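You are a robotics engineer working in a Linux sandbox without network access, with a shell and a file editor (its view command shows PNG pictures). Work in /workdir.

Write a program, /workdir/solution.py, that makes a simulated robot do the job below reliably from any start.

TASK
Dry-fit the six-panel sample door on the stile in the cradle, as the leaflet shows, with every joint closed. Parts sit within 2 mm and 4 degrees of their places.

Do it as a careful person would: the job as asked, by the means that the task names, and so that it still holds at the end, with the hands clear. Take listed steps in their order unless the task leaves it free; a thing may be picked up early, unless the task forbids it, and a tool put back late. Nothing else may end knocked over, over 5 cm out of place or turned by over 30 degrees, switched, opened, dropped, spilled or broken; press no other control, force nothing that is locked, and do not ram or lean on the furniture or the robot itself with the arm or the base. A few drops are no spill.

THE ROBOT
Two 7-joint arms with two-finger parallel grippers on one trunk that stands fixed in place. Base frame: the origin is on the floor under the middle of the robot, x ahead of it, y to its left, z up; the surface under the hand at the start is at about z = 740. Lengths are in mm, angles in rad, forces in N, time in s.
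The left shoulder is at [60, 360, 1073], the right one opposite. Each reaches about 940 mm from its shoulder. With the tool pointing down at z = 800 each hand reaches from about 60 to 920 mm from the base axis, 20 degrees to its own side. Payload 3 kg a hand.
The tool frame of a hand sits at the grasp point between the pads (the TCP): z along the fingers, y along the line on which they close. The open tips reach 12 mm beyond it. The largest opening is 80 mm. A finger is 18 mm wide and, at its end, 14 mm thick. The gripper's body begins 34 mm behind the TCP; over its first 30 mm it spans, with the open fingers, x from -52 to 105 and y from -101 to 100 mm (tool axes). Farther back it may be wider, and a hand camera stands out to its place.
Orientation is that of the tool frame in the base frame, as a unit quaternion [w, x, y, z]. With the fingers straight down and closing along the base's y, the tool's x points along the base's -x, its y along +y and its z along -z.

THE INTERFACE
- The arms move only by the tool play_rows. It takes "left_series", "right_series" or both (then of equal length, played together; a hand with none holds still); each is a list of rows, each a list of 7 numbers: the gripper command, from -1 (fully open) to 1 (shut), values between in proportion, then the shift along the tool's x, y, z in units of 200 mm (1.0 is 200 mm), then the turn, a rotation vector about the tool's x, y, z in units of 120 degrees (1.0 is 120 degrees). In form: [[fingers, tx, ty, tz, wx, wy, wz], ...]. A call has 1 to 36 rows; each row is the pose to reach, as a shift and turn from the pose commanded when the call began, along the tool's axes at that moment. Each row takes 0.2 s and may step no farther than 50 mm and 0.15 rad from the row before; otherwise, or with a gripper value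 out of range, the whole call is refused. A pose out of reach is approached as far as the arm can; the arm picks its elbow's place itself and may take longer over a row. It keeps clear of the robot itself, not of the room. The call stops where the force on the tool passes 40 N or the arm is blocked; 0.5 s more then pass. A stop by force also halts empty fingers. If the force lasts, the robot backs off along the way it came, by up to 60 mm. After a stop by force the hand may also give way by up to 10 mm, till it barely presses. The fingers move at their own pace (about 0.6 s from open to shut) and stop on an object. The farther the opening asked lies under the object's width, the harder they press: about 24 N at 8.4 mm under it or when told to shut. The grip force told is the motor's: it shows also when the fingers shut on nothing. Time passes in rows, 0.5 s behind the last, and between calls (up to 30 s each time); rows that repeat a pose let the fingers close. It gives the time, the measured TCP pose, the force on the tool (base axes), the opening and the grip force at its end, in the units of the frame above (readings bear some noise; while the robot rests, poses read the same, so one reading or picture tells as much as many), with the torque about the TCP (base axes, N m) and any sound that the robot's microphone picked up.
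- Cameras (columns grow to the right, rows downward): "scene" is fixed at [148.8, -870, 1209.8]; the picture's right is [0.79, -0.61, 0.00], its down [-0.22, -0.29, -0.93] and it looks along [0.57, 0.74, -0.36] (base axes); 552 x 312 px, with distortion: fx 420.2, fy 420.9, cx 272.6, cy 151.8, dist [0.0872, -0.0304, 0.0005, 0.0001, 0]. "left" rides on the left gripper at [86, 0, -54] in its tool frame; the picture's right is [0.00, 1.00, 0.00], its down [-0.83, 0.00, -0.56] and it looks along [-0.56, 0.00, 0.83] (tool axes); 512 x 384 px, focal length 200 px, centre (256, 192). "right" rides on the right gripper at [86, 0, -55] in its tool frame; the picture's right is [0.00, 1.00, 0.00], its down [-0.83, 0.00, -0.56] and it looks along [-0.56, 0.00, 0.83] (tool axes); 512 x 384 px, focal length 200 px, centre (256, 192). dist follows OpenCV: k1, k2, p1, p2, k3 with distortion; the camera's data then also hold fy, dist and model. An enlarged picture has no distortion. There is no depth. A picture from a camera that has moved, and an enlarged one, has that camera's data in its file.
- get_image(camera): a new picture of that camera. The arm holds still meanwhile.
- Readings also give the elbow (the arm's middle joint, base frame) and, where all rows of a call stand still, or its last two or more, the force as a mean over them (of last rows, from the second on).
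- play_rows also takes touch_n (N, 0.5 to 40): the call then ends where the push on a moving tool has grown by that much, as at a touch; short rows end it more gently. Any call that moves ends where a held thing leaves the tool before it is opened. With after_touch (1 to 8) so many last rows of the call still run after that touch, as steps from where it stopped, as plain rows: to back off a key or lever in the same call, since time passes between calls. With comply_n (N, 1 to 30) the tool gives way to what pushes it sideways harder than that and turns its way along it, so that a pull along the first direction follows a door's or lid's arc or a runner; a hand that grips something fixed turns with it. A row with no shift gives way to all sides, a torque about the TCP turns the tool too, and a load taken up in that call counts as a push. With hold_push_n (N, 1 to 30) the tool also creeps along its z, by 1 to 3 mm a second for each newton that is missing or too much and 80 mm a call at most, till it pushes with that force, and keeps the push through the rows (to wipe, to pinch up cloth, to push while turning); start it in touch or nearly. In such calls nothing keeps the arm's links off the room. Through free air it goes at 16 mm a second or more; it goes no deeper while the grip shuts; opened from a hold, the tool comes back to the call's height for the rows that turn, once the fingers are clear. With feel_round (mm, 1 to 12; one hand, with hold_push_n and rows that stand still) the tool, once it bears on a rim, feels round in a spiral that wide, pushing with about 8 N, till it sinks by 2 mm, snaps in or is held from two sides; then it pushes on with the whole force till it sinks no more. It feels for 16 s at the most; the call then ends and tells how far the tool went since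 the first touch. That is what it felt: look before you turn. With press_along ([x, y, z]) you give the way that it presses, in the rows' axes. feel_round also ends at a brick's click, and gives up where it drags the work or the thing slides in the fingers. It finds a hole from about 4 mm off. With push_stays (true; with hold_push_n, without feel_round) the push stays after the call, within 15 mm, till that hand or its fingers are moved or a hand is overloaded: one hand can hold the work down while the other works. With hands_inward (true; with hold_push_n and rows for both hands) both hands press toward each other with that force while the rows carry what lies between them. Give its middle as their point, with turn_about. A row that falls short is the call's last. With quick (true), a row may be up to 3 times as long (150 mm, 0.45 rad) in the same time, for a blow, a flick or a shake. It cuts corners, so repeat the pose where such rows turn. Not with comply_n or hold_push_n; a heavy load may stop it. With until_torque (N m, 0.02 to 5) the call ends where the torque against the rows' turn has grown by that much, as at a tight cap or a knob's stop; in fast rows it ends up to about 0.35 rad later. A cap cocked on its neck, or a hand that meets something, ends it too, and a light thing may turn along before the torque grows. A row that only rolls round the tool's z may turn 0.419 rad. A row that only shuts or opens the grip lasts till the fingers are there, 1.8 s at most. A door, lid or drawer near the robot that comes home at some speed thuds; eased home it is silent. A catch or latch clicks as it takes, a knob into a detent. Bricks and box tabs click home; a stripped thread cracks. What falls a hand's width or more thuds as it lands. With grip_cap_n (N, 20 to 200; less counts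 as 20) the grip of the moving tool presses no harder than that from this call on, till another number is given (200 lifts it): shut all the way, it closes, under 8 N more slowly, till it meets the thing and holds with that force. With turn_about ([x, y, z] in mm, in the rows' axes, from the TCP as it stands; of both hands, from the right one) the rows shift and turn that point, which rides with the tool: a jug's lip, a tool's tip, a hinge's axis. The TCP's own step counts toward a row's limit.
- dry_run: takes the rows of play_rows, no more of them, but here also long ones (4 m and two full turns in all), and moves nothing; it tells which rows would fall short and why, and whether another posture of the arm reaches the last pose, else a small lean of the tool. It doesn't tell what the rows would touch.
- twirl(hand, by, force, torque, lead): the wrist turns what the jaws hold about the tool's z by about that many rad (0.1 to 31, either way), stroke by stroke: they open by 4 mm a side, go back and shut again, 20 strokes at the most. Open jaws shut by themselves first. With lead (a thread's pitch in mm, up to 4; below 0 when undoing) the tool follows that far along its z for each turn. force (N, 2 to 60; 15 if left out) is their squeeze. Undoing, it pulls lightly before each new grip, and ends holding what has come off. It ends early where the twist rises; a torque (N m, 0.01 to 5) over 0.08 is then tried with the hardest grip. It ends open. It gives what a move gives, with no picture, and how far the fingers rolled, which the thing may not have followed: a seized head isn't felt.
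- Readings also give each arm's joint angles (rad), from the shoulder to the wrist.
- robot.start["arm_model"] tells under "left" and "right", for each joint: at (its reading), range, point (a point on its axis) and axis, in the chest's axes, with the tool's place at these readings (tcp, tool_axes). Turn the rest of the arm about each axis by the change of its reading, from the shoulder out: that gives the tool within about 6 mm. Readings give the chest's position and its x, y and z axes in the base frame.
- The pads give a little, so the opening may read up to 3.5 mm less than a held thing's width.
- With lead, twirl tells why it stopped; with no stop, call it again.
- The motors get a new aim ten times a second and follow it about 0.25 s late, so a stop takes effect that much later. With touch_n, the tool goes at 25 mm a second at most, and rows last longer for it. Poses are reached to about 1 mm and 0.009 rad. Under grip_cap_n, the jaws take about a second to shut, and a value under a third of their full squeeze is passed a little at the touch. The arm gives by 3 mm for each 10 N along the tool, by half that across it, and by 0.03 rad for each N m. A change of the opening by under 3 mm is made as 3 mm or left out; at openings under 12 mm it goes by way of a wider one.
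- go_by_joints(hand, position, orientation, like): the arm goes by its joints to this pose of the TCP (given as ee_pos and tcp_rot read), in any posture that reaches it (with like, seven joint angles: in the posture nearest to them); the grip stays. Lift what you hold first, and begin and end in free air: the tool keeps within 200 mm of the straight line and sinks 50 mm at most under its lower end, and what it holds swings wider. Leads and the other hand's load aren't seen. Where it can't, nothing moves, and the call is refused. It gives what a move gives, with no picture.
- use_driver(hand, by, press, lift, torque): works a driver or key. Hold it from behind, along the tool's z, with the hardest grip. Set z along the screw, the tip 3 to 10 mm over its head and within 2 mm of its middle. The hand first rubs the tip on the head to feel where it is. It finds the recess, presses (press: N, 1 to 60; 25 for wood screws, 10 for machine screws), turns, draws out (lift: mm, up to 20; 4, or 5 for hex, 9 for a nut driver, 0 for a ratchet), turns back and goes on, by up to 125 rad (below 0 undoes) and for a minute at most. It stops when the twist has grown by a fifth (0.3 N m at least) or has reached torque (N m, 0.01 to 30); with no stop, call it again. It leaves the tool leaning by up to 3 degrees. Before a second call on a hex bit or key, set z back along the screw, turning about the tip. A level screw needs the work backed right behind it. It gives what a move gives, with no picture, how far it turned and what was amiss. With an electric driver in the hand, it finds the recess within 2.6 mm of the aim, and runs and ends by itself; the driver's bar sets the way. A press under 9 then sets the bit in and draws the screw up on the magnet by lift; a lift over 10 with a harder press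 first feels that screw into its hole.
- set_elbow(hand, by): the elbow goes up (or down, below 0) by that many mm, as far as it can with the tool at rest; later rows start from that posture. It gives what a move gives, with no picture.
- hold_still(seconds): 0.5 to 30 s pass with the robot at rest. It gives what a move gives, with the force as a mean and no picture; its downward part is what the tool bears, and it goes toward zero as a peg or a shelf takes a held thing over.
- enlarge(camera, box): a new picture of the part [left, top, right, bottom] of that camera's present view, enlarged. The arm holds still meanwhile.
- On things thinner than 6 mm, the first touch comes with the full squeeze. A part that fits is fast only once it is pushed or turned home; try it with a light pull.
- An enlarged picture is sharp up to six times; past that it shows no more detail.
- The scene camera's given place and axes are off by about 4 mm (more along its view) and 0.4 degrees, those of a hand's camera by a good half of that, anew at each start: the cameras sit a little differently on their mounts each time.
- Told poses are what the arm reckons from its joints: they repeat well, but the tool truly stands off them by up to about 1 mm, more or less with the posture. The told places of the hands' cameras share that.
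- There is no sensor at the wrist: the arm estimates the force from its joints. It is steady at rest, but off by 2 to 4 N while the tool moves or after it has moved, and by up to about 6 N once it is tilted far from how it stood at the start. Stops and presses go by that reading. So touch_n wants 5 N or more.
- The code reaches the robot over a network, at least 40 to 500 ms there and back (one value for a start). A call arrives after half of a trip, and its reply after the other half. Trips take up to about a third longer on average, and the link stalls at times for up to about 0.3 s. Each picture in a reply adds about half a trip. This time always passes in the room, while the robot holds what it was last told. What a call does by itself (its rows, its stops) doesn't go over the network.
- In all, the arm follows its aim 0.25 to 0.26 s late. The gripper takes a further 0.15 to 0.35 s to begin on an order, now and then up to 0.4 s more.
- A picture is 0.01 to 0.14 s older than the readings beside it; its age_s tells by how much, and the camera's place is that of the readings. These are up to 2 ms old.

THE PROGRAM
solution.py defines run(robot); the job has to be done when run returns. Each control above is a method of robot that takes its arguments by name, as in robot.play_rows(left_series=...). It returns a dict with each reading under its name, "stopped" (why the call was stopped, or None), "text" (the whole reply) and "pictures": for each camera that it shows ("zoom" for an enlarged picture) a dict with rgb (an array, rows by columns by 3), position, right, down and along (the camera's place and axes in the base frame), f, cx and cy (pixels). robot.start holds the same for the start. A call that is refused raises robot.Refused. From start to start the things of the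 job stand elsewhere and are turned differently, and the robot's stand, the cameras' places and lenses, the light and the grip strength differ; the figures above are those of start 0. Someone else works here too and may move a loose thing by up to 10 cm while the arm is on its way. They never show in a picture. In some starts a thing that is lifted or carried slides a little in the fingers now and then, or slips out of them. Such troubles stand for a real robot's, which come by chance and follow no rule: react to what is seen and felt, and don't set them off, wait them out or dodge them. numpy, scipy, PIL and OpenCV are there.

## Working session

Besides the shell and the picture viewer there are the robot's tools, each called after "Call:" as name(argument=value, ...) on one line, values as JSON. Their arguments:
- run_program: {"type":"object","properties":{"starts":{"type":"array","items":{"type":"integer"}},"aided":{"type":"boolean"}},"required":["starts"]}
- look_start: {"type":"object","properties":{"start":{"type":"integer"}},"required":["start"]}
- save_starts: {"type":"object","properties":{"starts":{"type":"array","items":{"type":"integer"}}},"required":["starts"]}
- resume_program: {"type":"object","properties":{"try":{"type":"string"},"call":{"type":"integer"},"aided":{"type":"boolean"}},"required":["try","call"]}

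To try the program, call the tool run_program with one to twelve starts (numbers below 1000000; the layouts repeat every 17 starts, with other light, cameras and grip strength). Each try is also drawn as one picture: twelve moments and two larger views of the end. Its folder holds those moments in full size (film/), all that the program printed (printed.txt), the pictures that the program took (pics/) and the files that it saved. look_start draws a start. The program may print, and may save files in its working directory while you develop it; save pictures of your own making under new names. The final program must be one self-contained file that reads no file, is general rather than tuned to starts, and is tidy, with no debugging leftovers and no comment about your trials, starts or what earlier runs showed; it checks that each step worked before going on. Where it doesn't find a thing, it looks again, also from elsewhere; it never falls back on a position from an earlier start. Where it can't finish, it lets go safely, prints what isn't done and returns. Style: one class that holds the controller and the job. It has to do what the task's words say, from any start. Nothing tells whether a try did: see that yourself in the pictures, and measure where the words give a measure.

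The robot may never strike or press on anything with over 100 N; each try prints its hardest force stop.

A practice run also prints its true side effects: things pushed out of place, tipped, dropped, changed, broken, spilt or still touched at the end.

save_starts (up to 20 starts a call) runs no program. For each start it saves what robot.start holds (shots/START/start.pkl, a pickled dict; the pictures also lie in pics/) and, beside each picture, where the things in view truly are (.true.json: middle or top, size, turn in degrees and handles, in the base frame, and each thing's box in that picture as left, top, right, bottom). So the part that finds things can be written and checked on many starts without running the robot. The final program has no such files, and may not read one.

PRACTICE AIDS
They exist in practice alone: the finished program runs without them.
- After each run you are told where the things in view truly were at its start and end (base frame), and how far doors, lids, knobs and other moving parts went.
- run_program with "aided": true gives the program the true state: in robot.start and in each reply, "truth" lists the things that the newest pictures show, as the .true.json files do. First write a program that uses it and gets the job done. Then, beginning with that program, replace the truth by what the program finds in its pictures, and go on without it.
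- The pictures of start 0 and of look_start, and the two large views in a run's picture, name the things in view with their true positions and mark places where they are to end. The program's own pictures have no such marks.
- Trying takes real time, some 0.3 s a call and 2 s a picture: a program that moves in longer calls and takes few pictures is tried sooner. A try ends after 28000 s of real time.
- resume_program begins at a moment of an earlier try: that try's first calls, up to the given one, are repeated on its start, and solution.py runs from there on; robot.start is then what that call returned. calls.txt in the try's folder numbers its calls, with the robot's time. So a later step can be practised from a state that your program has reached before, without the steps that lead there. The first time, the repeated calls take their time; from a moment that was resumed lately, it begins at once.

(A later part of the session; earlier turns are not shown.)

```bash
cd /workdir/dev; cat p5_find.py
```

```text
# ---------------------------------------------------------------- finding things

def camera_mount(pictures, gap):
    """The camera's pose in the tool frame, from where the fingers stand in its pictures."""
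    mount = inv(pictures[0].tool) @ pictures[0].pose
    views = [Record(**{**vars(p), "pose": mount, "screens": []}) for p in pictures]
    fingers = [make_thing("finger", side @ shift(y=gap / 2)) for side in (np.eye(4), MIRROR["left"])]
    lasting = cv2.GaussianBlur(np.median([p.tone[..., 1] for p in pictures], 0).astype(np.float32) / TONES, (0, 0), 1)
    errors = np.array(list(itertools.product(np.arange(-7, 7.1, 0.5), repeat=3)))
    match = -0.005 * (errors ** 2).sum(1)
    for finger in fingers:
        ends = [apply(finger.pose, finger.shape.at + k * finger.shape.along) for k in (0, 1)]
        across = 1.5 * unit(project(views[0], ends[1])[0] - project(views[0], ends[0])[0])[:, ::-1] * (1, -1)
        spots = project(views[0], ends[0] - errors[:, None])[0]
        match += np.log(np.minimum(abs(sample(lasting, spots + across) - sample(lasting, spots - across)), 0.4).mean(1))
    tried = []
    for _ in range(4):
        error = errors[match.argmax()]
        match[length(errors - error) < 2] = -np.inf
        for view in views:
            view.pose = frame(p=error) @ mount
        fit([mover(views, 2, 0.2, [np.eye(4)] * len(views))], fingers, [], views, (0.8, 0.6, 0.5, 0.4, 0.4))
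        tried.append((sum(edge_support(f, [], views, 0.3)[1].sum() for f in fingers), views[0].pose))
    return max(tried, key=lambda t: t[0])[1]


def sight_lines(picture):
    """The directions to both ends of each straight edge in a picture."""
    greys = [np.clip((picture.tone @ mix / TONES - 3.9) * 140, 0, 255).astype(np.uint8) for mix in np.float32([(1, 0, 0), (-0.5, 1, 0.5)])]
    ends = np.concatenate([cv2.createLineSegmentDetector(scale=1.0).detect(grey)[0] for grey in greys]).reshape(-1, 2, 2)
    ends = ends[length(ends[:, 1] - ends[:, 0]) > 12]
    rays = unit(np.dstack([(ends - picture.centre) / picture.f, np.ones((len(ends), 2))])) @ picture.pose[:3, :3].T
    eye = picture.pose[:3, 3]
    return rays[~hidden(eye, eye + 200 * rays.mean(1), [], picture.screens)]


def edges_in_space(pictures, table):
    """Straight edges on and over the table, as pairs of ends, on which three or more pictures agree."""
    rays = [sight_lines(p) for p in pictures]
    eyes = [p.pose[:3, 3] for p in pictures]
    normals = [unit(np.cross(r[:, 0], r[:, 1])) for r in rays]
    edges = []
    for i, (own, eye) in enumerate(zip(rays, eyes)):
        matches = []
        for j in np.argsort(length(np.array(eyes) - eye))[1:9]:
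            depth = ((normals[j] @ (eyes[j] - eye)) / (own @ normals[j].T + 1e-9)).transpose(0, 2, 1)
            height = eye[2] + depth * own[:, None, :, 2] - table
            slant = np.sqrt(np.maximum(1 - (normals[i] @ normals[j].T) ** 2, 0))
            a, b = np.nonzero(((depth > 60) & (depth < 700) & (height > -8) & (height < 280)).all(2) & (slant > 0.15))
            seen = eye - eyes[j] + depth[a, b, :, None] * own[a]
            middle, half = rays[j][b].mean(1), np.diff(rays[j][b], axis=1)[:, 0] / 2
            ahead = (seen * middle[:, None]).sum(2) / (middle ** 2).sum(1)[:, None]
            start, end = ((seen * half[:, None]).sum(2) / (half ** 2).sum(1)[:, None] / ahead).T
            shared = np.minimum(end, 1) - np.maximum(start, -1)
            good = (end > start) & (shared > 0.6 * np.minimum(end - start, 2)) & (shared > 0.25 * np.maximum(end - start, 2))
            matches.append(np.c_[a, 0 * a + j, slant[a, b], depth[a, b]][good])
        matches = np.concatenate(matches)
        for k in np.unique(matches[:, 0]):
            _, view, slant, *depths = matches[matches[:, 0] == k].T
            depths = np.transpose(depths)
            off = abs(depths[:, None] - depths).mean(2) / np.hypot(1 / slant, 1 / slant[:, None])
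            agree = np.exp(-(off / 0.9) ** 2)
            votes = sum(agree[:, view == j].max(1) for j in np.unique(view))
            if votes.max() > 1.8:
                weights = agree[votes.argmax()] * slant ** 2
                edges.append(eye + (weights @ depths / weights.sum())[:, None] * own[int(k)])
    return np.reshape(edges, (-1, 2, 3))


def line_frames(lines):
    """Frames in the middle of lines, x along them and y level."""
    along = unit(lines[:, 1] - lines[:, 0])
    level = unit(np.where(abs(along[:, 2:]) > 0.99, np.cross(along, (1, 0, 0)), np.cross(UP, along)))
    return frame(np.stack([along, level, np.cross(along, level)], 2), lines.mean(1))


def anchors(edges):
    """The distinct long edges as frames with their lengths; once more for each slant in which a parallel edge lies."""
    sizes = length(edges[:, 1] - edges[:, 0])
    kept = []
    for k in np.argsort(-sizes)[:np.sum(sizes > 22)]:
        ends = edges[kept]
        if not kept or np.minimum(length(ends - edges[k]).max(1), length(ends - edges[k, ::-1]).max(1)).min() > 2.5:
            kept.append(k)
    frames, sizes = line_frames(edges[kept]), sizes[kept]
    out = []
    for T, size in zip(frames, sizes):
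        others = inv(T) @ frames
        x, y, z = others[:, :3, 3].T
        beside = (abs(others[:, 0, 0]) > 0.997) & (abs(x) < 0.3 * size) & (abs(np.hypot(y, z) - 40) < 23)
        slants = [0.0] if abs(T[2, 0]) < 0.99 else []
        for slant in np.degrees(np.arctan2(z, y))[beside][np.argsort(abs(sizes - size)[beside])][:4]:
            if all(abs((slant - s + 45) % 90 - 45) > 3 for s in slants):
                slants.append(slant)
        out += [(T @ turn(0, slant), size) for slant in slants]
    return np.array([T for T, _ in out]).reshape(-1, 4, 4), np.array([size for _, size in out])


def guesses(kind, frames, sizes, match, things, table, count):
    """The poses, with one edge on an anchor, in which a shape best explains the edges in space."""
    shape, poses = SHAPES[kind], []
    quarters = frame(rot(0, rad([0, 90, 180, 270])))
    for own, size in zip(line_frames(shape.lines), length(shape.lines[:, 1] - shape.lines[:, 0])):
        for low, high, side in ((0.8, 1.1, 0), (0.3, 0.97, -1), (0.3, 0.97, 1)):
            use = (sizes > low * size) & (sizes < high * size + 2)
            slid = frames[use] @ frame(p=np.outer(side * (size - sizes[use]) / 2, (1, 0, 0)))
            poses.append((slid[:, None] @ quarters @ inv(own)).reshape(-1, 4, 4))
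    poses = np.concatenate(poses)
    lowest = (poses[:, 2, :3] @ shape.corners.T).min(1) + poses[:, 2, 3] - table
    poses = poses[(abs(lowest) < 6) & (poses[:, 2, 2] > 0.999) if kind in FIXTURES else (lowest > -5) & (lowest < 50)]
    if kind == "leaflet":
        poses = poses[(poses[:, 0, 1] > 0.8) & (poses[:, 0, 3] > 800)]   # at the back, facing the robot
    for stride, keep in ((len(shape.at) // 24, 2000), (2, 300)):
        found = match(apply(poses, shape.at[::stride]), shape.along[::stride] @ np.swapaxes(poses[:, :3, :3], 1, 2))
        on_top = (shape.normals[::stride] @ poses[:, 2, :3].T).max(1).T > 0.6
        score = np.where(on_top, found - 0.3, 0.4 * found) @ shape.span[::stride]
        if stride == 2:
            gap = clearance(solid(poses, shape.boxes), solid_of(things))
            afloat = (gap > 4) & (apply(poses, shape.corners)[..., 2].min(1) > table + 6)
            score = np.where(gap < -3, -np.inf, score * np.where(afloat, 0.7, 1))
        poses = poses[np.argsort(-score)[:keep]]
    best = []
    probes = block(*zip(shape.low, shape.high))
    for pose in poses:
        corners = apply(pose, probes)
        if len(best) < count and all(length(corners[:, None] - apply(b, probes)).min(1).max() > 4 for b in best):
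            best.append(pose)
    return best


def evidence(thing, things, pictures):
    """How well the pictures bear a thing out: the net length of its edges that they show, and the share."""
    due, found = edge_support(thing, things, pictures)
    weight = thing.shape.span * np.minimum(due, 3) / 3
    shown = np.minimum(1.3 * found / np.maximum(due, 1), 1)
    return weight @ (shown - (0.42 if thing.kind in FIXTURES else 0.5)), weight @ shown / max(weight.sum(), 1)


def best_way_round(thing, things, pictures):
    """Turns a thing end for end or over if its grooves, mortises or marks show that way."""
    turns = [np.eye(4)]
    for half_turn in (turn(axis, 180) for axis in range(3) if thing.kind not in FIXTURES):
        if not any(np.allclose(half_turn, t @ f) for t in turns for f in thing.shape.flips):
            turns.append(half_turn)
    others = [t for t in things if t is not thing]
    scores = [evidence(make_thing(thing.kind, thing.pose @ t), others, pictures) for t in turns]
    best = max(range(len(turns)), key=scores.__getitem__)
    thing.pose = thing.pose @ turns[best]
    return scores[best]


def slider(thing, pivot):
    """The mover of a thing that slides and turns in the x-z plane of pivot, and hardly leaves it."""
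    return mover([thing], (2, 0.5, 2), (0.6, 2, 0.6), [pivot])


def lying(thing):
    """The pivot of a thing that slides on the table."""
    return frame(rot(0, np.pi / 2), thing.pose[:3, 3])


def locate(thing, things, pictures, pivot, moves=(), floor=None):
    """Fits a thing where it is or, if that is borne out clearly better, after one of the moves; gives the share borne out.

    With a floor, all the moves are tried, and the thing's middle can't lie under that height.
    """
    others, grip = [t for t in things if t is not thing], inv(thing.pose) @ pivot

    def tried(pose):
        trial = make_thing(thing.kind, pose)
        rough_fit(slider(trial, pose @ grip), [trial], others, pictures)
        fit([slider(trial, trial.pose @ grip)], [trial], others, pictures)
        if floor and trial.pose[2, 3] < floor:
            trial.pose = pose
        trial.score, trial.share = evidence(trial, others, pictures)
        return trial

    start, best = thing.pose, tried(thing.pose)
    for stage, enough in (("near", 0.9), ("twin", 0.95), ("far", 0.95 if floor else 0.8), ("near", 0.9)):
        if best.share < enough:
            poses = {"near": [move @ best.pose for move in slides(best.pose @ grip, (-3, 0, 3), (-3, 0, 3), (0,))],
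                     "twin": [best.pose @ twin for twin in thing.shape.twins],
                     "far": [move @ (start if floor else best.pose) for move in moves]}[stage]
            poses = [pose for pose in poses if not floor or pose[2, 3] > floor]
            rival = max(map(tried, poses), key=lambda t: t.score, default=best)
            if rival.score > best.score + (3 if stage == "near" else 8 + 0.15 * abs(best.score)):
                best = rival
    thing.pose = best.pose
    return best.share


def groove_signs(rail, things, pictures):
    """For both edges of a rail: above 0 as far as the pictures show a groove in it, below 0 as far as they show none."""
    signs, others = np.zeros(2), [t for t in things if t is not rail]
    for k, side in enumerate((-1, 1)):
        x = side * rail.shape.high[0]
        lips = [((x, y, -58), (x, y, 58), (side, 0, 0)) for y in (-GROOVE, GROOVE)]
        probe = Record(pose=rail.pose, shape=make_shape([block(1, 1, 1)], marks=lips))
        for picture in pictures:
            index = seen_samples(picture, probe, others)
            if len(index) > 4:
                strength, offset, scale, pull = edge_offsets(picture, probe, index, 0.7)
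                found = np.clip(strength / 0.02 - 0.4, 0, 1) * (abs(offset) < np.maximum(1.2, 0.6 * scale))
                signs[k] += np.clip(abs(pull @ rail.pose[:3, 1]) * GROOVE - 2, 0, 3) @ (found - 0.55) / len(probe.shape.at)
    return signs


def nearest(pictures, thing, count=7):
    """The pictures that show the most of a thing."""
    points = apply(thing.pose, thing.shape.at[::5])

    def worth(picture):
        pixels, depth = project(picture, points)
        return -(in_frame(picture, pixels) * (pixels[:, 1] < 0.85 * picture.size[1])
                 / length(points - picture.pose[:3, 3])).sum()
    return sorted(pictures, key=worth)[:count]


def edge_matcher(edges):
    """A function that tells how well points with directions lie on the edges."""
    def cell(points):
        return ((points / 2).astype(np.int32) * np.int32([1, 701, 701 * 997])).sum(-1) % len(owners)

    ways = edges[:, 1] - edges[:, 0]
    counts, directions = length(ways).astype(int) + 1, unit(ways)
    on_edges = np.concatenate([np.linspace(a, b, n) for (a, b), n in zip(edges, counts)])
    owners = np.full(16_777_213, -1, np.int16)
    for offset in sorted(itertools.product((-2, 0, 2), repeat=3), key=length, reverse=True):
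        owners[cell(on_edges + offset)] = np.repeat(np.arange(len(edges)), counts)

    def match(points, along):
        owner = owners[cell(points)]
        near, out = owner >= 0, np.zeros(owner.shape)
        way = directions[owner[near]]
        distance = length(np.cross(points[near] - edges[owner[near], 0], way))
        out[near] = np.clip(1.4 - distance / 2.2, 0, 1) * (abs((way * along[near]).sum(-1)) > 0.98)
        return out
    return match


def unexplained(edges, things):
    """The edges that don't lie on any of the things."""
    points = np.linspace(edges[:, 0], edges[:, 1], 5, axis=1)
    for thing in things:
        inside = depth_in(thing.shape.planes, apply(inv(thing.pose), points.reshape(-1, 3))) > -2
        points = points[inside.reshape(-1, 5).sum(1) < 4]
    return points[:, ::4]


def adjust(things, pictures, fixed=(), reaches=(2, 1.5, 1, 0.7)):
    """Fits things and cameras together."""
    movers = [mover([t], 2, 1) for t in things if t not in fixed] + [mover([p], 0.4, 0.06) for p in pictures]
    for hand in {p.hand for p in pictures}:
        own = [p for p in pictures if p.hand == hand]
        movers.append(mover(own, 0.4, 0.2, [p.tool for p in own]))
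    fit(movers, things, things, pictures, reaches)


def slot_guesses(kind, holder, things, pictures):
    """The places along each slot of the holder where the pictures show most of a panel's upper outline."""
    shape, out = SHAPES[kind], []
    half, top = shape.high[0], shape.high[2]
    outline = np.r_[along_line(np.array([-half, 0, top]), np.array([half, 0, top]), UP, UP)[:, :6],
                    *[along_line(np.array([x, 0, -8]), np.array([x, 0, top]), UP, UP)[:, :6] for x in (-half, half) * 3]]
    places = np.arange(half - 120, 120 - half, 1.5)
    slid = (outline + places[:, None, None] * np.eye(6)[0]).reshape(-1, 6)
    for y in SLOTS:
        probe = Record(pose=holder.pose @ shift(0, y, top - 6), shape=Record(at=slid[:, :3], along=slid[:, 3:]))
        score = 0
        for picture in nearest(pictures, holder):
            points = apply(probe.pose, probe.shape.at)
            seen = in_frame(picture, project(picture, points)[0]) & ~hidden(picture.pose[:3, 3], points, things, picture.screens)
            score += seen * (np.clip(edge_offsets(picture, probe, np.arange(len(slid)), 1)[0] / 0.03, 0, 1) - 0.3)
        score = score.reshape(len(places), -1).sum(1)
        for _ in range(2):
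            out.append(probe.pose @ shift(places[score.argmax()]))
            score[abs(places - places[score.argmax()]) < 10] = -np.inf
    return out


def find_things(pictures, known, earlier, table):
    """Adds to the known things what else the pictures show; earlier things are tried where they were."""
    things, tried, doubtful = list(known), [], []

    def lacking(kind):
        return sum(t.kind == kind for t in things) < STOCK[kind]

    def wanted(thing):
        return lacking(thing.kind) and clearance(solid_of([thing]), solid_of(things)) > -3

    def search(edges, kinds, least):
        """Takes in what is borne out by at least that share among the edges that are left."""
        edges = unexplained(edges, things)
        match, frames, pool = edge_matcher(edges), anchors(edges), []
        for kind in filter(lacking, kinds):
            poses = [t.pose for t in earlier if t.kind == kind] + guesses(kind, *frames, match, things, table, 8 * STOCK[kind])
            for holder in (t for t in things if t.kind == "panel holder" and kind.endswith("panel")):
                poses += slot_guesses(kind, holder, things, pictures)
            for pose in poses:
                if not any(k == kind and abs(pose - T).max() < 0.5 for k, T in tried):
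                    thing = make_thing(kind, pose)
                    thing.score = match(apply(pose, thing.shape.at), thing.shape.along @ pose[:3, :3].T) @ thing.shape.span
                    thing.judged = None
                    pool.append(thing)
        while pool:
            best = max(pool, key=lambda t: t.score)
            if not wanted(best):
                pool.remove(best)
            elif best.judged == len(things):
                pool.remove(best)
                sure = best.share > least or best.kind in FIXTURES and best.score > 350
                (things if best.score > 30 and sure else doubtful).append(best)
            else:
                tried.append((best.kind, best.pose))
                judge(best, best.judged is None)

    def judge(thing, fresh=False):
        views = nearest(pictures, thing)
        if fresh:
            rivals = [make_thing(thing.kind, thing.pose @ twin) for twin in (np.eye(4), *thing.shape.twins)]
            for rival in rivals:
                fit([mover([rival], 3, 2)], [rival], things, views, (4, 3, 2, 1) if thing.shape.high[0] > 80 else (2.5, 1.5, 0.8))
            thing.pose = max(rivals, key=lambda rival: best_way_round(rival, things, views)).pose
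        thing.score, thing.share = evidence(thing, things, views)
        thing.judged = len(things)

    if not known:
        search(edges_in_space(pictures, table), ("stile",) + FIXTURES, 0.6)
        adjust(things, pictures)
        things, tried, doubtful = [t for t in things if np.greater(evidence(t, things, nearest(pictures, t)), (500, 0.76)).any()], [], []
    edges = edges_in_space(pictures, table)
    while any(map(lacking, STOCK)):
        count = len(things)
        search(edges, STOCK, 0.76)
        if len(things) == count:
            doubtful = [t for t in doubtful if t.share > 0.55 and wanted(t)]
            for thing in doubtful:
                judge(thing)
            for thing in sorted(doubtful, key=lambda t: -t.score):
                if thing.score > 30 and thing.share > (0.6 if len(things) == count else 0.68) and wanted(thing):
                    things.append(thing)
            if len(things) == count:
                break
    adjust(things, pictures, known)
    return things
```

```bash
cd /workdir/dev; cat p6_motion.py p7_look.py
```

```text
class Mishap(Exception):
    """A step went otherwise than planned; the robot takes stock, near spot if one is given, before it goes on."""

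    def __init__(self, text, spot=None):
        super().__init__(text)
        self.spot = spot


class DoorFitter:
    PARKED = np.array([-0.45, -0.25, 0, 2.2, 0, 1.1, -0.3])

    def __init__(self, robot):
        self.robot = robot
        self.readings = dict(robot.start)
        self.random = np.random.default_rng(0)
        self.bias = dict.fromkeys(HANDS, np.eye(4))   # from the told pose of each tool to the one seen
        self.aim = {hand: self.tool(hand) for hand in HANDS}
        self.opening = dict.fromkeys(HANDS, 80.0)
        self.held = {}          # hand: (thing, its pose in the tool frame)
        self.width = {}         # hand: how wide the thing is where it is held
        self.doubted = set()    # parts of which it isn't known how they sit in the fingers
        self.mount = {}         # hand: its camera's pose in the tool frame
        self.things = []
        self.fitted = {}        # place: thing
        self.behind = None      # the parts that the door would put out of reach
        self.stirred = []       # spots where things may have been shifted
        self.tolerance = 0      # the highest cost of a grasp that is taken
        self.impasses = 0       # how often no way was found since the last part went in
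        self.fumbles = 0        # mishaps since the last part was picked up
        self.table = 740.0
        self.floor_space = None

    # ------------------------------------------------------------ moving

    def call(self, name, **arguments):
        reply = getattr(self.robot, name)(**arguments)
        self.readings.update(reply)
        for hand, (thing, grip) in list(self.held.items()):
            thing.pose = self.tool(hand) @ grip
            if self.gap(hand) < 3:
                del self.held[hand]
                self.things.remove(thing)
                raise Mishap(f"the {thing.kind} slipped out of the {hand} hand", thing.pose[:3, 3])
            if abs(self.gap(hand) - self.width[hand]) > 5.5 and thing not in self.doubted:
                self.doubted.add(thing)
                raise Mishap(f"the {hand} hand has lost its proper hold of the {thing.kind}")
        return reply

    def tool(self, hand):
        w, x, y, z = self.readings[f"{hand}_tcp_rot"]
        return self.bias[hand] @ frame(Rotation.from_quat([x, y, z, w]).as_matrix(), self.readings[f"{hand}_ee_pos"])

    def joints(self, hand):
        return np.array(self.readings[f"{hand}_joint angles"])

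    def gap(self, hand):
        return self.readings[f"{hand}_finger_gap"]

    def move(self, hand, *poses, step=25, rest=0, **options):
        """Moves the tool in straight lines through poses; tells whether it got there unstopped."""
        path = [self.aim[hand]]
        for pose in poses:
            distance, angle = apart(path[-1], pose)
            count = int(max(distance / step, angle / min(6, step / 2))) + 1
            path += [between(path[-1], pose, (k + 1) / count) for k in range(count)]
        path = path[1:] + path[-1:] * rest
        for first in range(0, len(path), 36):
            part = path[first:first + 36]
            rows = [[1 - self.opening[hand] / 40, *to_twist(inv(self.aim[hand]) @ T) / np.repeat([200, rad(120)], 3)]
                    for T in part]
            stopped = self.call("play_rows", **{f"{hand}_series": np.array(rows).tolist()}, **options)["stopped"]
            self.aim[hand] = self.tool(hand) if stopped or "hold_push_n" in options else part[-1]
            if stopped:
                return False
        return True

    def glide(self, hand, *poses, step=25, **options):
        """A move that should meet nothing."""
        for _ in range(2):
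            if not self.move(hand, *poses, step=step, **options):
                raise Mishap(f"the {hand} hand met something")
            if np.less(apart(self.tool(hand), poses[-1]), (2.5, 1.5)).all():
                return
            self.aim[hand], poses = self.tool(hand), poses[-1:]
        raise Mishap(f"the {hand} hand fell short")

    def settle(self, hand, pose, within=0.2):
        """Brings the measured pose of a free tool to pose."""
        for _ in range(3):
            if np.less(apart(self.tool(hand), pose), (within, within / 2)).all():
                return
            if not self.move(hand, pose @ inv(self.tool(hand)) @ self.aim[hand], step=5, rest=1):
                raise Mishap(f"the {hand} hand met something")

    def set_fingers(self, hand, opening):
        if opening != self.opening[hand]:
            self.opening[hand] = opening
            self.move(hand, self.aim[hand], rest=4)

    def limb(self, hand, q=None):
        """The arm, its hand and its load as a solid."""
        q = self.joints(hand) if q is None else q
        tool = link_poses(hand, q)[2]
        load = [solid(tool @ grip, thing.shape.boxes) for h, (thing, grip) in self.held.items() if h == hand]
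        return join(arm_solid(hand, q), solid(tool, hand_boxes(self.gap(hand))), *load)

    def room(self, *without):
        """The table and all that lies on it as a solid."""
        without += tuple(thing for thing, _ in self.held.values())
        return join(solid(shift(z=self.table), np.array([[(480, -900, -60), (1400, 1000, 0)]], float)),
                    solid_of(t for t in self.things if t not in without))

    def route(self, hand, goal):
        """Postures that lead to goal through free air, keeping a load over the table in front of the door where it can."""
        start, around = self.joints(hand), join(self.room(), self.limb(OTHER[hand]))
        ends = np.array([start, goal])
        margins = np.minimum(clearance(self.limb(hand, ends), around) - 1, 14)

        def free(q):
            near = abs(q[:, None] - ends).max(2) * 80 + margins
            return (clearance(self.limb(hand, q), around) > np.minimum(near.min(1), 14)) & (
                link_poses(hand, q)[2][:, 0, 3] > 250)

        def way(a, b):
            return np.linspace(a, b, int(abs(b - a) @ (30, 30, 20, 20, 12, 12, 10)) + 2)

        def cost(q):
            tools = link_poses(hand, q)[2]
            at, risk = tools[..., :3, 3], 0 * tools[..., 0, 3]
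            if hand in self.held:
                at = (tools @ self.held[hand][1])[..., :3, 3]
                x, height = at[..., 0], at[..., 2] - self.table
                astray = np.maximum(self.floor_space[0, 0] + 30 - x, x - self.door[0, 3] + 100)
                risk = np.clip(astray, 0, 60) / 6 + np.maximum(height - 260, 0) / 100
            return length(np.diff(q, axis=-2)).sum(-1) + (
                length(np.diff(at, axis=-2)) * (1 + (risk[..., 1:] + risk[..., :-1]) / 2)).sum(-1) / 300

        drawn_back = [shift(-nearer, 0, up) @ link_poses(hand, ends)[2] @ shift(z=-back)
                      for nearer, up, back in ((0, 0, 80), (0, 80, 0), (0, 160, 60), (100, 0, 0))]
        q, strains = postures(hand, np.array(drawn_back))
        away = length(q - ends[:, None]) + np.where(np.isfinite(strains), 0, np.inf)
        nodes = np.r_[ends, q[(away == away.min(2, keepdims=True)) & (away < 1.5)]]
        for spread in (0.2, 0.4, 0.4, 0.7, 1.0):
            share = self.random.random((60, 1))
            more = start + share * (goal - start) + self.random.normal(0, spread, (60, 7))
            nodes = np.r_[nodes, more[np.isfinite(strain(more)) & free(more)][:25]]
            costs = cost(np.linspace(nodes[:, None], nodes[None], 7, axis=2)) + 0.5
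            passed = set()
            while True:
                total, before = dijkstra(costs, indices=0, return_predecessors=True)
                if np.isinf(total[1]):
                    break
                path = [1]
                while path[0]:
                    path.insert(0, before[path[0]])
                for leg in set(zip(path, path[1:])) - passed:
                    if not free(way(*nodes[list(leg)])).all():
                        costs[leg] = np.inf
                        break
                    passed.add(leg)
                else:
                    return nodes[path[1:]]
        return []

    def travel(self, hand, goal, needed=True):
        """Goes by the joints to a posture, in legs short enough to be followed as planned; tells whether there was a way."""
        if abs(goal - self.joints(hand)).max() < 0.03:
            return True
        self.set_bias(hand, np.eye(4))
        route = self.route(hand, goal)
        if needed and not len(route):
            raise Mishap(f"no free way for the {hand} arm")
        for node in route:
            start = self.joints(hand)
            for q in np.linspace(start, node, int(abs(node - start) @ (1, 1, 0.7, 0.7, 0.5, 0.6, 0.1) / 1.3) + 2)[1:]:
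                poses = link_poses(hand, np.linspace(self.joints(hand), q, 9))[2]
                x, y, z, w = Rotation.from_matrix(poses[-1, :3, :3]).as_quat().tolist()
                try:
                    stopped = self.call("go_by_joints", hand=hand, position=poses[-1, :3, 3].tolist(),
                                        orientation=[w, x, y, z], like=q.tolist())["stopped"]
                    self.aim[hand] = poses[-1]
                except self.robot.Refused:
                    stopped = not self.move(hand, *poses[1:], step=20)
                if stopped:
                    raise Mishap(f"the {hand} arm was stopped on its way")
        return len(route) > 0

    def set_bias(self, hand, bias):
        self.aim[hand], self.bias[hand] = bias @ inv(self.bias[hand]) @ self.aim[hand], bias

    def back_off(self, hand):
        """Draws a hand out from among the things: a load goes up, empty fingers go straight back."""
        for _ in range(4):
            self.aim[hand] = self.tool(hand)
            if clearance(self.limb(hand), self.room()) > 10 or self.held.get(hand, [None])[0] in self.doubted:
                return
            self.move(hand, shift(z=35) @ self.aim[hand] if hand in self.held else self.aim[hand] @ shift(z=-35), step=5)

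    def park(self, hand):
        self.travel(hand, self.PARKED)

    def reach(self, hand, paths, around):
        """For tool paths (path, pose, 4, 4): the best postures along each, and their cost (inf where there are none)."""
        best, costs = np.zeros(paths.shape[:2] + (7,)), np.full(len(paths), np.inf)
        use = np.flatnonzero(within_reach(hand, paths).all(1))
        for part in np.array_split(use, len(use) // 150 + 1):
            q, cost = postures(hand, paths[part])
            cost = cost.max(1) + 4 * np.maximum(abs(np.diff(q[..., [1, 3, 4, 5]], axis=1)) - 0.35, 0).sum((1, 3))
            order, rows = np.argsort(cost, 1)[:, :12:3], np.arange(len(part))
            q, cost = np.swapaxes(q, 1, 2)[rows[:, None], order], cost[rows[:, None], order]
            ok = np.isfinite(cost)
            cost[ok] += np.where(clearance(arm_solid(hand, q[ok]), around, 12).min(1) < 10, np.inf, 0)
            best[part], costs[part] = q[rows, cost.argmin(1)], cost.min(1)
        return best, costs

    # ------------------------------------------------------------ looking

    def picture(self, hand):
        """The hand camera's view at twice its resolution, from four enlarged quarters."""
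        self.set_bias(hand, np.eye(4))
        self.call("hold_still", seconds=0.5)
        whole = self.call("get_image", camera=hand)["pictures"][hand]
        rows, columns = whole["rgb"].shape[:2]
        rgb = cv2.resize(whole["rgb"], None, fx=2, fy=2, interpolation=cv2.INTER_CUBIC).astype(np.float32)
        for left, top in itertools.product((0, columns // 2), (0, rows // 2)):
            zoom = self.call("enlarge", camera=hand, box=[left, top, left + columns // 2, top + rows // 2])["pictures"]["zoom"]
            fine = cv2.resize(zoom["rgb"], (columns, rows)).astype(np.float32)
            coarse = rgb[2 * top:2 * top + rows, 2 * left:2 * left + columns]
            weight = np.where(np.maximum(fine, coarse) < 240, np.float32(1), np.float32(0.01))
            gain = np.divide(*[cv2.blur(cv2.blur(image * weight, (61, 61)), (61, 61)) + 0.01 for image in (coarse, fine)])
            coarse[:] = np.where(fine < 248, fine * gain, np.maximum(fine * gain, coarse))
        tool = self.tool(hand)
        told = frame(Rotation.from_matrix(np.c_[whole["right"], whole["down"], whole["along"]]).as_matrix(), whole["position"])
        picture = make_picture(rgb, tool @ self.mount[hand] if hand in self.mount else told,
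                               2 * whole["f"], (2 * whole["cx"], 2 * whole["cy"]),
                               [(tool, hand_boxes(self.gap(hand))[:7])] + self.screens(OTHER[hand]))
        picture.hand, picture.tool = hand, tool
        return picture

    def screens(self, hand):
        forearm, wrist, _ = link_poses(hand, self.joints(hand))
        return [(forearm, FOREARM_BOXES), (wrist, WRIST_BOXES), (self.tool(hand), hand_boxes(self.gap(hand)))]

    def view(self, target, eyes, costs, hands=HANDS, avoid=()):
        """A picture of target, in a list, from the best of the eyes; an empty list if no free hand gets there."""
        sight = unit(target - eyes)
        right = unit(np.cross(sight, np.where(abs(sight[:, :1]) > 0.7, -UP, (1, 0, 0))))
        cameras = frame(np.stack([right, np.cross(sight, right), sight], 2), eyes)
        options = np.array(list(itertools.product(range(-180, 180, 30), (-10, 0, -25))))
        tools = (cameras[:, None] @ np.array([turn(2, roll) @ turn(0, tip) @ inv(CAMERA) for roll, tip in options])).reshape(-1, 4, 4)
        costs = np.add.outer(costs, abs(options - (0, -10)) @ (0.004, 0.02)).ravel()
        use = np.flatnonzero(clearance(solid(tools, hand_boxes(80)), join(self.room(), *avoid)) >= 20)
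        choices = []
        for hand in (h for h in hands if h not in self.held and len(use)):
            busy = [self.limb(OTHER[hand])] if OTHER[hand] in self.held else []
            q, cost = self.reach(hand, tools[use, None], join(self.room(), *avoid, *busy))
            cost += costs[use] + 0.1 * length(q[:, 0] - self.joints(hand))
            cost[clearance(solid(tools[use], hand_boxes(80)), join(NOTHING, *busy)) < 20] = np.inf
            choices.append((cost.min(), hand, q[cost.argmin(), 0]))
        cost, hand, q = min(choices, key=lambda c: c[0], default=(np.inf, None, None))
        if np.isinf(cost):
            return []
        if OTHER[hand] not in self.held:
            self.park(OTHER[hand])
        self.set_fingers(hand, 80)
        return [self.picture(hand)] if self.travel(hand, q, needed=False) else []

    def view_towards(self, target, bearing, slope, distance, points=None, **options):
        """A picture of target looking about along bearing and down by slope (degrees), with points in sight."""
        tries = np.array(list(itertools.product((0, -25, 25, -50, 50), (0, 20), (0, 60))))
        eyes = target - (rot(2, rad(bearing + tries[:, 0])) @ rot(1, rad(slope + tries[:, 1])))[:, :, 0] * (distance + tries[:, 2:])
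        costs = abs(tries) @ (0.02, 0.03, 0.01)
        if points is not None:
            screens = [screen for hand in self.held for screen in self.screens(hand)]
            costs += [6 * hidden(eye, points, [], screens).mean() for eye in eyes]
        return self.view(target, eyes, costs, **options)

    def sweep(self, offset):
        """Pictures of the whole table, from a zigzag above it."""
        pictures = []
        for hand, places in (("right", range(-565, 0, 85)), ("left", range(30, 750, 85))):
            taken = []
            for k, y in enumerate(places):
                x = (590, 720, 850)[(k + offset) % 3]
                eyes = np.array([(x, y, self.table + height) for height in (330, 360, 390)])
                taken += self.view(np.array([0.7 * x + 220, y, self.table]), eyes, (0, 0.6, 1.2), [hand])
            if hand not in self.mount:
                self.mount[hand] = camera_mount(taken, self.gap(hand))
                for picture in taken:
                    picture.pose = picture.tool @ self.mount[hand]
            pictures += taken
        return pictures

    def circle(self, spot):
        """Pictures of one spot of the table from above."""
        target = np.array([spot[0], spot[1], self.table])
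        return [picture for x, y in ((-130, -70), (-50, -120), (30, -30), (-90, 10), (0, 110), (-140, 90)) for picture in
                self.view(target, target + [(x - back, y, 270 + up) for back in (0, 50) for up in (0, 50, 100)], np.arange(6) / 3)]

    def loose(self):
        """The parts that are neither in the door nor in a hand."""
        taken = [*self.fitted.values(), *[thing for thing, _ in self.held.values()]]
        return [t for t in self.things if t.kind not in FIXTURES and t not in taken]

    def unfit(self, thing):
        self.fitted = {place: t for place, t in self.fitted.items() if t is not thing}

    def lacking(self):
        return [kind for kind, stock in STOCK.items() if sum(t.kind == kind for t in self.things) < stock]

    def borne_out(self, thing, pictures):
        """Whether a thing is still about where it was, as far as the pictures tell; follows small moves of loose things."""
        cover = edge_support(thing, self.things, pictures)[0].clip(0, 2).mean()
        movable = thing in self.loose() or thing.kind.endswith("holder")
        if cover < 0.3 or not (movable or thing.kind.endswith("rail")):
            return True
        trial, others = make_thing(thing.kind, thing.pose), [t for t in self.things if t is not thing]
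        share = locate(trial, others, pictures, lying(thing) if movable else thing.pose)
        if movable and min(length(p.pose[:3, 3] - thing.pose[:3, 3]) for p in pictures) < 370:
            thing.pose = trial.pose
        return share > (0.66 if thing in self.loose() and cover > 1 else 0.5)

    def survey(self, spot=None):
        """Finds all that is not where it was last seen: in the door, round spot, then all over the table."""
        pictures, lost, missed = [], [], self.lacking()
        for attempt in range(spot is None, 4):
            for place in self.open_places() if self.fitted else ():
                if place.kind in missed and place.kind in self.lacking():
                    self.things.append(thing := make_thing(place.kind, self.seat(place)))
                    if self.look_into(place, thing, place.entry, 20 * (attempt - 1)) < 0.79 - 0.02 * attempt:
                        self.things.remove(thing)
            pictures += self.sweep(attempt - 1) if attempt else self.circle(spot)
            for thing in list(self.things):
                if not self.borne_out(thing, nearest(pictures, thing)):
                    self.things.remove(thing)
                    self.unfit(thing)
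                    lost.append(thing)
            if self.lacking():
                self.things = find_things(pictures, self.things, lost, self.table)
            if not set(self.lacking()) - {"leaflet"}:
                break
        for thing in (t for t in self.things if t.kind.endswith("rail")):
            thing.grooves += groove_signs(thing, self.things, nearest(pictures, thing))
        self.behind = None

    def observe(self, thing, pictures, pivot, moves, landmarks, floor=None):
        """Finds a part in new pictures, and by the landmarks where the hands truly stand; gives the share borne out."""
        tools, carriers = {hand: Record(pose=self.tool(hand)) for hand in HANDS}, []
        for picture in pictures:
            members = [picture]
            if apart(picture.tool, self.tool(picture.hand))[0] < 0.5:
                members += [tools[picture.hand], *self.held.get(picture.hand, ())[:1]]
            carriers.append(mover(members, 0.8, 0.15, [picture.tool] * len(members)))
        landmarks = [t for t in landmarks if t is not thing]
        for carrier in carriers:
            rough_fit(carrier, landmarks, self.things, pictures)
        before = thing.pose
        share = locate(thing, self.things, pictures, pivot, moves, floor)
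        if share > SURE:
            door = [t for t in self.fitted.values() if t is not thing]
            movers = [slider(thing, thing.pose @ inv(before) @ pivot), mover(door, 0.3, (0.01, 0.01, 0.1))]
            fit(carriers + movers, landmarks + [thing], self.things, pictures, (1, 0.8, 0.6, 0.5, 0.5))
            if thing.kind.endswith("rail"):
                thing.grooves += groove_signs(thing, self.things, pictures)
        else:
            thing.pose = before
        for hand in HANDS:
            self.set_bias(hand, tools[hand].pose @ inv(self.tool(hand)) @ self.bias[hand])
        self.note_grips()
        return share

    def note_grips(self):
        self.held = {hand: (thing, inv(self.tool(hand)) @ thing.pose) for hand, (thing, _) in self.held.items()}

    def track(self, thing, pictures, pivot, landmarks=(), wide=False):
        """Finds a part that may have slid in the x-z plane of pivot; gives the share borne out."""
        landmarks = landmarks or [t for t in self.things if t.kind in FIXTURES and t.kind != "leaflet"]
        moves = slides(pivot, (0, -7, 7), (0, -7, 7), (0, -8, 8))
        if wide:
            moves = slides(pivot, *[range(-18, 19, 9)] * 2, (0, -9, 9, -18, 18, -28, 28, -40, 40))
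            moves += [frame(p=far * way) for far in range(-60, 61, 6) for way in (UP, thing.pose[:3, thing.shape.high.argmax()])]
        return self.observe(thing, pictures, pivot, moves, landmarks)

    def find_again(self, thing, pictures):
        """Finds a part that should lie about where it was last seen."""
        if self.track(thing, pictures, lying(thing)) < SURE:
            raise Mishap(f"the {thing.kind} is not where it should be", thing.pose[:3, 3])

    def joint_views(self, thing, spot, bearing=0, avoid=()):
        """Pictures from the front, by a free hand, of a part that stands at spot; of both ends if it is long."""
        targets = [spot + offset * self.door[:3, 0] for offset in ((-130, 130) if thing.kind == "stile" else (0,))]
        return [picture for target in targets for picture in self.view_towards(
            target, bearing, 20, 190, target + block(3, min(thing.shape.high[0], 60), 15), avoid=avoid)]

    def look_into(self, place, thing, highest, bearing):
        """Looks for a part in its place, or up to highest over it; gives the share borne out."""
        thing.pose, pivot = self.seat(place), self.door @ shift(*place.seat[:3, 3])
        pictures = self.joint_views(thing, pivot[:3, 3] + (thing.shape.low[2] + 20) * UP, bearing)
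        moves = slides(pivot, (0,), np.arange(5, highest + 10, 5), (0, -4, 4))
        return self.observe(thing, pictures, pivot, moves, list(self.fitted.values()), pivot[2, 3] - 3.5)

    def sort_rails(self):
        """Names the two narrow rails, and turns the rails with one groove, as their edges show."""
        rails = [t for t in self.things if t.kind.endswith("rail") and t not in self.fitted.values()]
        for kinds, plain in ((("bottom rail",), 0), (("top rail", "frieze rail"), 1)):
            group = [t for t in rails if t.kind in kinds]
            if any(t.kind == kinds[0] for t in group):
                chosen = min(group, key=lambda t: t.grooves.min())
                for thing in group:
                    thing.kind = kinds[thing is not chosen]
                    thing.shape = SHAPES[thing.kind]
                if chosen.grooves.argmin() != plain:
                    chosen.pose, chosen.grooves = chosen.pose @ turn(2, 180), chosen.grooves[::-1].copy()
        self.note_grips()

    def examine(self, thing):
        """Close looks at a rail's edges or a stile's ends, which tell which way round it lies."""
        x = thing.pose[:3, 0]
        bearing, pictures = np.degrees(np.arctan2(x[1], x[0])), []
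        for side in (-1, 1):
            if thing.kind == "stile":
                pictures += self.view_towards(thing.pose[:3, 3] + 150 * side * x, 0, 55, 210)
            else:
                pictures += self.view_towards(thing.pose[:3, 3], bearing + 90 + 90 * side, 40, 180)
        thing.examined = True
        if pictures:
            self.find_again(thing, pictures)
            if thing.kind == "stile":
                best_way_round(thing, self.things, pictures)
```

```bash
cd /workdir/dev; cat p8_plan.py
```

```text
    # ------------------------------------------------------------ planning

    @property
    def door(self):
        return self.fitted.get(BASE, self.fitted[CRADLE]).pose

    def seat(self, place):
        return self.door @ place.seat

    def ghost(self):
        """The space that the finished door will take."""
        return solid(self.door, DOOR_BOX)

    def station(self, hand, grasps, pose, rise, around):
        """The grasps with the cost of taking or leaving a part at pose, straight up or down over rise.

        Their postures q are those of the hand drawn back, at the part and risen with it.
        """
        meet, tool = pose @ grasps.meet, pose @ grasps.tool
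        use = np.flatnonzero(np.isfinite(grasps.cost) & (meet[:, 2, 2] < 0.3) & within_reach(hand, meet))
        gap = clearance(solid(meet[use], hand_boxes(grasps.opening[use], BACK)), around, 6)
        for height in np.arange(12, rise + 12, 20):
            use, gap = use[gap > 1.5], gap[gap > 1.5]
            gap = np.minimum(gap, clearance(solid(shift(z=height) @ meet[use], hand_boxes(grasps.width[use])), around, 6))
        use, gap = use[gap > 1.5], gap[gap > 1.5]
        q, cost = self.reach(hand, np.stack([meet @ shift(z=-BACK), meet, shift(z=rise) @ meet], 1)[use], around)
        out = pick_from(grasps, use)
        out.cost, out.q, out.pose = out.cost + cost + 3 / gap, q, np.broadcast_to(pose, tool.shape)[use]
        return pick_from(out, np.isfinite(cost))

    def pickings(self, thing, around, lean=0, pose=None):
        """For each hand, the grasps by which it can lift a part."""
        pose = thing.pose if pose is None else pose
        gaps = clearance(solid(frame(p=np.outer((0, 4, 10, 20, 35, 50, RISE), UP)) @ pose, thing.shape.boxes), around)
        grasps = pick_from(grasps_of(thing.kind, lean), slice(None if gaps.min() > min(gaps[0], 0) - 1.5 else 0))
        if lean:
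            grasps = pick_from(grasps, (grasps.width < 31) & ((pose @ grasps.meet)[:, 0, 2] > (pose @ grasps.tool)[:, 0, 2] + 0.1))
        picks = {hand: self.station(hand, grasps, pose, RISE, around) for hand in HANDS}
        return {hand: pick_from(p, p.cost < self.tolerance) for hand, p in picks.items()}

    def fittings(self, hand, grasps, place, around, flips):
        """The grasps with which a hand can put a part in its place, each with the lowest pose of release."""
        found = []
        for flip in flips:
            left = Record(meet=grasps.tool, tool=grasps.tool, width=grasps.width, opening=grasps.width + PLAY,
                          cost=grasps.cost.copy(), index=np.arange(len(grasps.cost)))
            for height in place.releases:
                fits = self.station(hand, left, shift(z=height) @ self.seat(place) @ flip, place.entry + OVER - height, around)
                fits.cost += (height / 70) ** 2 + (height > place.releases[0]) / 4 + 8 * (height > 85)
                left.cost[fits.index] = np.inf
                found.append(fits)
        return stack(found)

    def meeting(self, giver, thing, give, take):
        """Cost and postures for a hand-over between two grasps: the giver's, and the taker's drawn back."""
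        taker, middle = OTHER[giver], (give[:3, 3] + take[:3, 3]) / 2
        ease = sum(TURNS @ tool[:3, 2] @ apply(MIRROR[hand], np.array([0.55, 0.75, -0.35])) for hand, tool in ((giver, give), (taker, take)))
        turns = frame(TURNS[np.argsort(-ease)[:50]]) @ frame(p=-middle)
        spots = block((590, 650), 60, (150, 230)) + (self.door[0, 3] - 820, 0, self.table)
        poses, around = (frame(p=spots)[:, None] @ turns).reshape(-1, 4, 4), self.room(thing)
        both = join(solid(poses, thing.shape.boxes), *[solid(poses @ tool, hand_boxes(70, BACK)) for tool in (give, take)])
        poses = poses[clearance(both, around, 20) > 18]
        qs, cost = [], (poses[:, 2, 3] - self.table) / 300
        for hand, tool in ((giver, give), (taker, take)):
            q, more = self.reach(hand, np.stack([poses @ tool, poses @ tool @ shift(z=-BACK)], 1), around)
            qs.append(q)
            cost += more
        for k in np.argsort(cost)[:min(12, np.isfinite(cost).sum())]:
            arms = [arm_solid(hand, q[k]) for hand, q in zip((giver, taker), qs)]
            limbs = [join(arm, solid(poses[k] @ tool, hand_boxes(70, BACK))) for arm, tool in zip(arms, (give, take))]
            part = solid(poses[k], thing.shape.boxes)
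            if min(clearance(arm[:, None], join(limb, part)).min() for arm, limb in zip(arms, limbs[::-1])) > 12:
                return cost[k], qs[0][k, 0], qs[1][k, 1]
        return np.inf, None, None

    def plan(self, thing, place, starts):
        """The cheapest way from one of the starts (for each hand, grasps) to the place, with up to two hand-overs.

        Returns the hand and grasp to begin with and either the fitting or the first hand-over; None if there is no way.
        """
        around, flips, every = self.room(thing), thing.shape.flips, grasps_of(thing.kind)
        starts = {hand: best_few(grasps, 90, self.random) for hand, grasps in starts.items() if len(grasps.cost)}
        best = Record(cost=np.inf)

        @functools.cache
        def ends(hand):
            fits = self.fittings(hand, every, place, around, flips[:1])
            return best_few(stack([Record(tool=f @ fits.tool, width=fits.width, cost=fits.cost) for f in flips]), 130, self.random)

        for hand, grasps in starts.items():
            fits = self.fittings(hand, grasps, place, around, flips)
            if len(fits.cost) and fits.cost.min() < best.cost:
                fit_ = pick_from(fits, fits.cost.argmin())
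                best = Record(cost=fit_.cost, hand=hand, grasp=pick_from(grasps, fit_.index), fitting=fit_)
        for passes in (1, 2):
            for hand, grasps in starts.items():
                if best.cost < grasps.cost.min() + 4.5 * passes or not len(ends(hand if passes == 2 else OTHER[hand]).cost):
                    continue
                takers = ends(OTHER[hand])
                if passes == 2:
                    takers = best_few(every, 150, self.random)
                    takers.cost = takers.cost + (passing_costs(takers, ends(hand)) + ends(hand).cost).min(1) + 1
                costs = grasps.cost[:, None] + passing_costs(grasps, takers) + takers.cost
                for _ in range(10):
                    i, j = np.unravel_index(costs.argmin(), costs.shape)
                    if costs[i, j] + 1.5 >= best.cost:
                        break
                    cost, *postures_ = self.meeting(hand, thing, grasps.tool[i], takers.tool[j])
                    if costs[i, j] + cost < best.cost:
                        best = Record(cost=costs[i, j] + cost, hand=hand, grasp=pick_from(grasps, i), fitting=None,
                                      taker=pick_from(takers, j), postures=postures_, passes=passes)
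                    costs[i] += 0.3
                    costs[:, j] += 0.3
                    costs[i, j] = np.inf
        return best if np.isfinite(best.cost) else None

    def resting(self, hand, thing, grasp, shun=NOTHING):
        """Where the hand can lay a part down with a grasp: clear of the rest, and within reach once the door stands."""
        count, shape, (low, high) = 9000, thing.shape, self.floor_space
        faces = [turn(0, 90), turn(0, -90)]
        faces += [turn(1, 90), turn(1, -90)] if thing.kind.endswith("rail") else [np.eye(4), turn(0, 180)]
        yaws = self.random.normal(np.pi * self.random.integers(2, size=count), 0.1 if thing.kind == "stile" else 3)
        poses = self.door @ frame(rot(2, yaws)) @ self.random.choice(faces, count)
        poses[:, :3, 3] = np.c_[self.random.uniform(low, high, (count, 2)), np.zeros(count)]
        corners = apply(poses, shape.corners)
        poses[:, 2, 3] = self.table - corners[..., 2].min(1)
        poses = poses[((corners[..., :2] > low - 10) & (corners[..., :2] < high + 10)).all((1, 2))]
        bodies = solid(poses, shape.boxes)
        gap = clearance(bodies, join(solid_of(t for t in self.things if t is not thing), self.ghost()), 60)
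        use = (gap > 12) & (clearance(bodies, shun) > 15)
        poses, gap = poses[use], gap[use]
        before_door = np.clip(170 - abs(apply(inv(self.door), poses[:, :3, 3])[:, 1]), 0, 30) / 30
        turned = 3 - np.einsum("nij,ij->n", poses[:, :3, :3], thing.pose[:3, :3])
        grasps = pick_from(pick_from(grasp, None), np.zeros(len(poses), int))
        grasps.meet, grasps.opening = grasps.tool, grasps.width + PLAY
        grasps.cost = (60 / gap + before_door + length(poses[:, :3, 3] - thing.pose[:3, 3]) / 500
                       + turned * shape.high.max() / 200 + np.maximum(poses[:, 2, 3] - self.table - 13, 0) ** 2 / 8)
        spots = self.station(hand, grasps, poses, RISE, join(self.room(thing), self.ghost()))
        return pick_from(spots, spots.cost.argmin()) if len(spots.cost) else None

    def grasp_held(self, hand):
        tool = inv(self.held[hand][1])
        return Record(meet=tool, tool=tool, width=self.width[hand], opening=self.width[hand] + PLAY, cost=0.0)

    def dragging(self, thing, good, without=()):
        """A way to slide a part under the fingertips to a pose that is good, or None."""
        shape, middle, around = thing.shape, thing.pose[:3, 3], self.room(thing, *without)
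        ways = np.array([np.array([(0, 0, 0), bend, (x, y, 0)]) @ self.door[:3, :3].T for x in range(-390, 391, 30)
                         for y in range(-200, 21, 20) for bend in ((x, 0, 0), (x / 2, y / 2, 0)) if x or y])
        ways = ways[np.argsort(length(np.diff(ways, axis=1)).sum(1), kind="stable")]
        moves, ends = frame(p=waypoints(ways)), (middle + ways[:, 2])[:, :2]
        low, high = self.floor_space
        use = np.flatnonzero(((ends > low) & (ends < np.maximum(high, middle[:2]) + 25)).all(1))
        for other in (t for t in self.things if t is not thing and t not in without):
            gaps = clearance(solid(moves[use] @ thing.pose, shape.boxes), solid_of([other]), 10)
            use = use[(gaps.min(1) > np.minimum(gaps[:, 0] - 1.5, 5)) & (gaps[:, -1] > 5)]
        top = middle + UP * (shape.high / np.maximum(abs(thing.pose[2, :3]), 1e-6)).min()
        along, flat = thing.pose[:3, shape.high.argmax()], laid_flat(thing, self.table)
        across, pitches = unit(np.cross(along, UP)), np.arange(-48, 49, 8)
        for k in itertools.islice((k for k in use if good(moves[k, -1] @ flat)), 8):
            heading = unit(ways[k, 2])
            leads = [0] + [np.sign(along @ heading) * (shape.high.max() - 32)] * int(abs(along @ heading) > 0.95)
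            for (opening, yaws), lead in itertools.product(((20, (0, -22, 22)), (0, (-45, 45, -70, 70, 90))), leads):
                tips = fingertip_poses(top + lead * along - 4 * across * (across @ heading), along, pitches, yaws)
                paths = np.concatenate([shift(z=40)[None], moves[k, [0, 3, 6, 9, 13, 16, 19]]]) @ tips[:, None]
                paths = paths[clearance(solid(paths, hand_boxes(opening)), around, 6).min(1) > 3]
                hand, q, best = self.handier(paths, around, 2 * (1 - paths[:, 0, 2, 2] ** 2))
                if hand:
                    return Record(hand=hand, posture=q[0], tips=paths[best, 1], opening=opening, corners=ways[k])
        return None

    def handier(self, paths, around, costs=0):
        """The hand that follows one of the tool paths most easily, its postures and that path's index."""
        best = np.inf, None, None, None
        for hand in (h for h in HANDS if h not in self.held and len(paths)):
            q, cost = self.reach(hand, paths, around)
            k = (cost + costs).argmin()
            best = min(best, ((cost + costs)[k], hand, q[k], k), key=lambda b: b[0])
        return best[1:]
```

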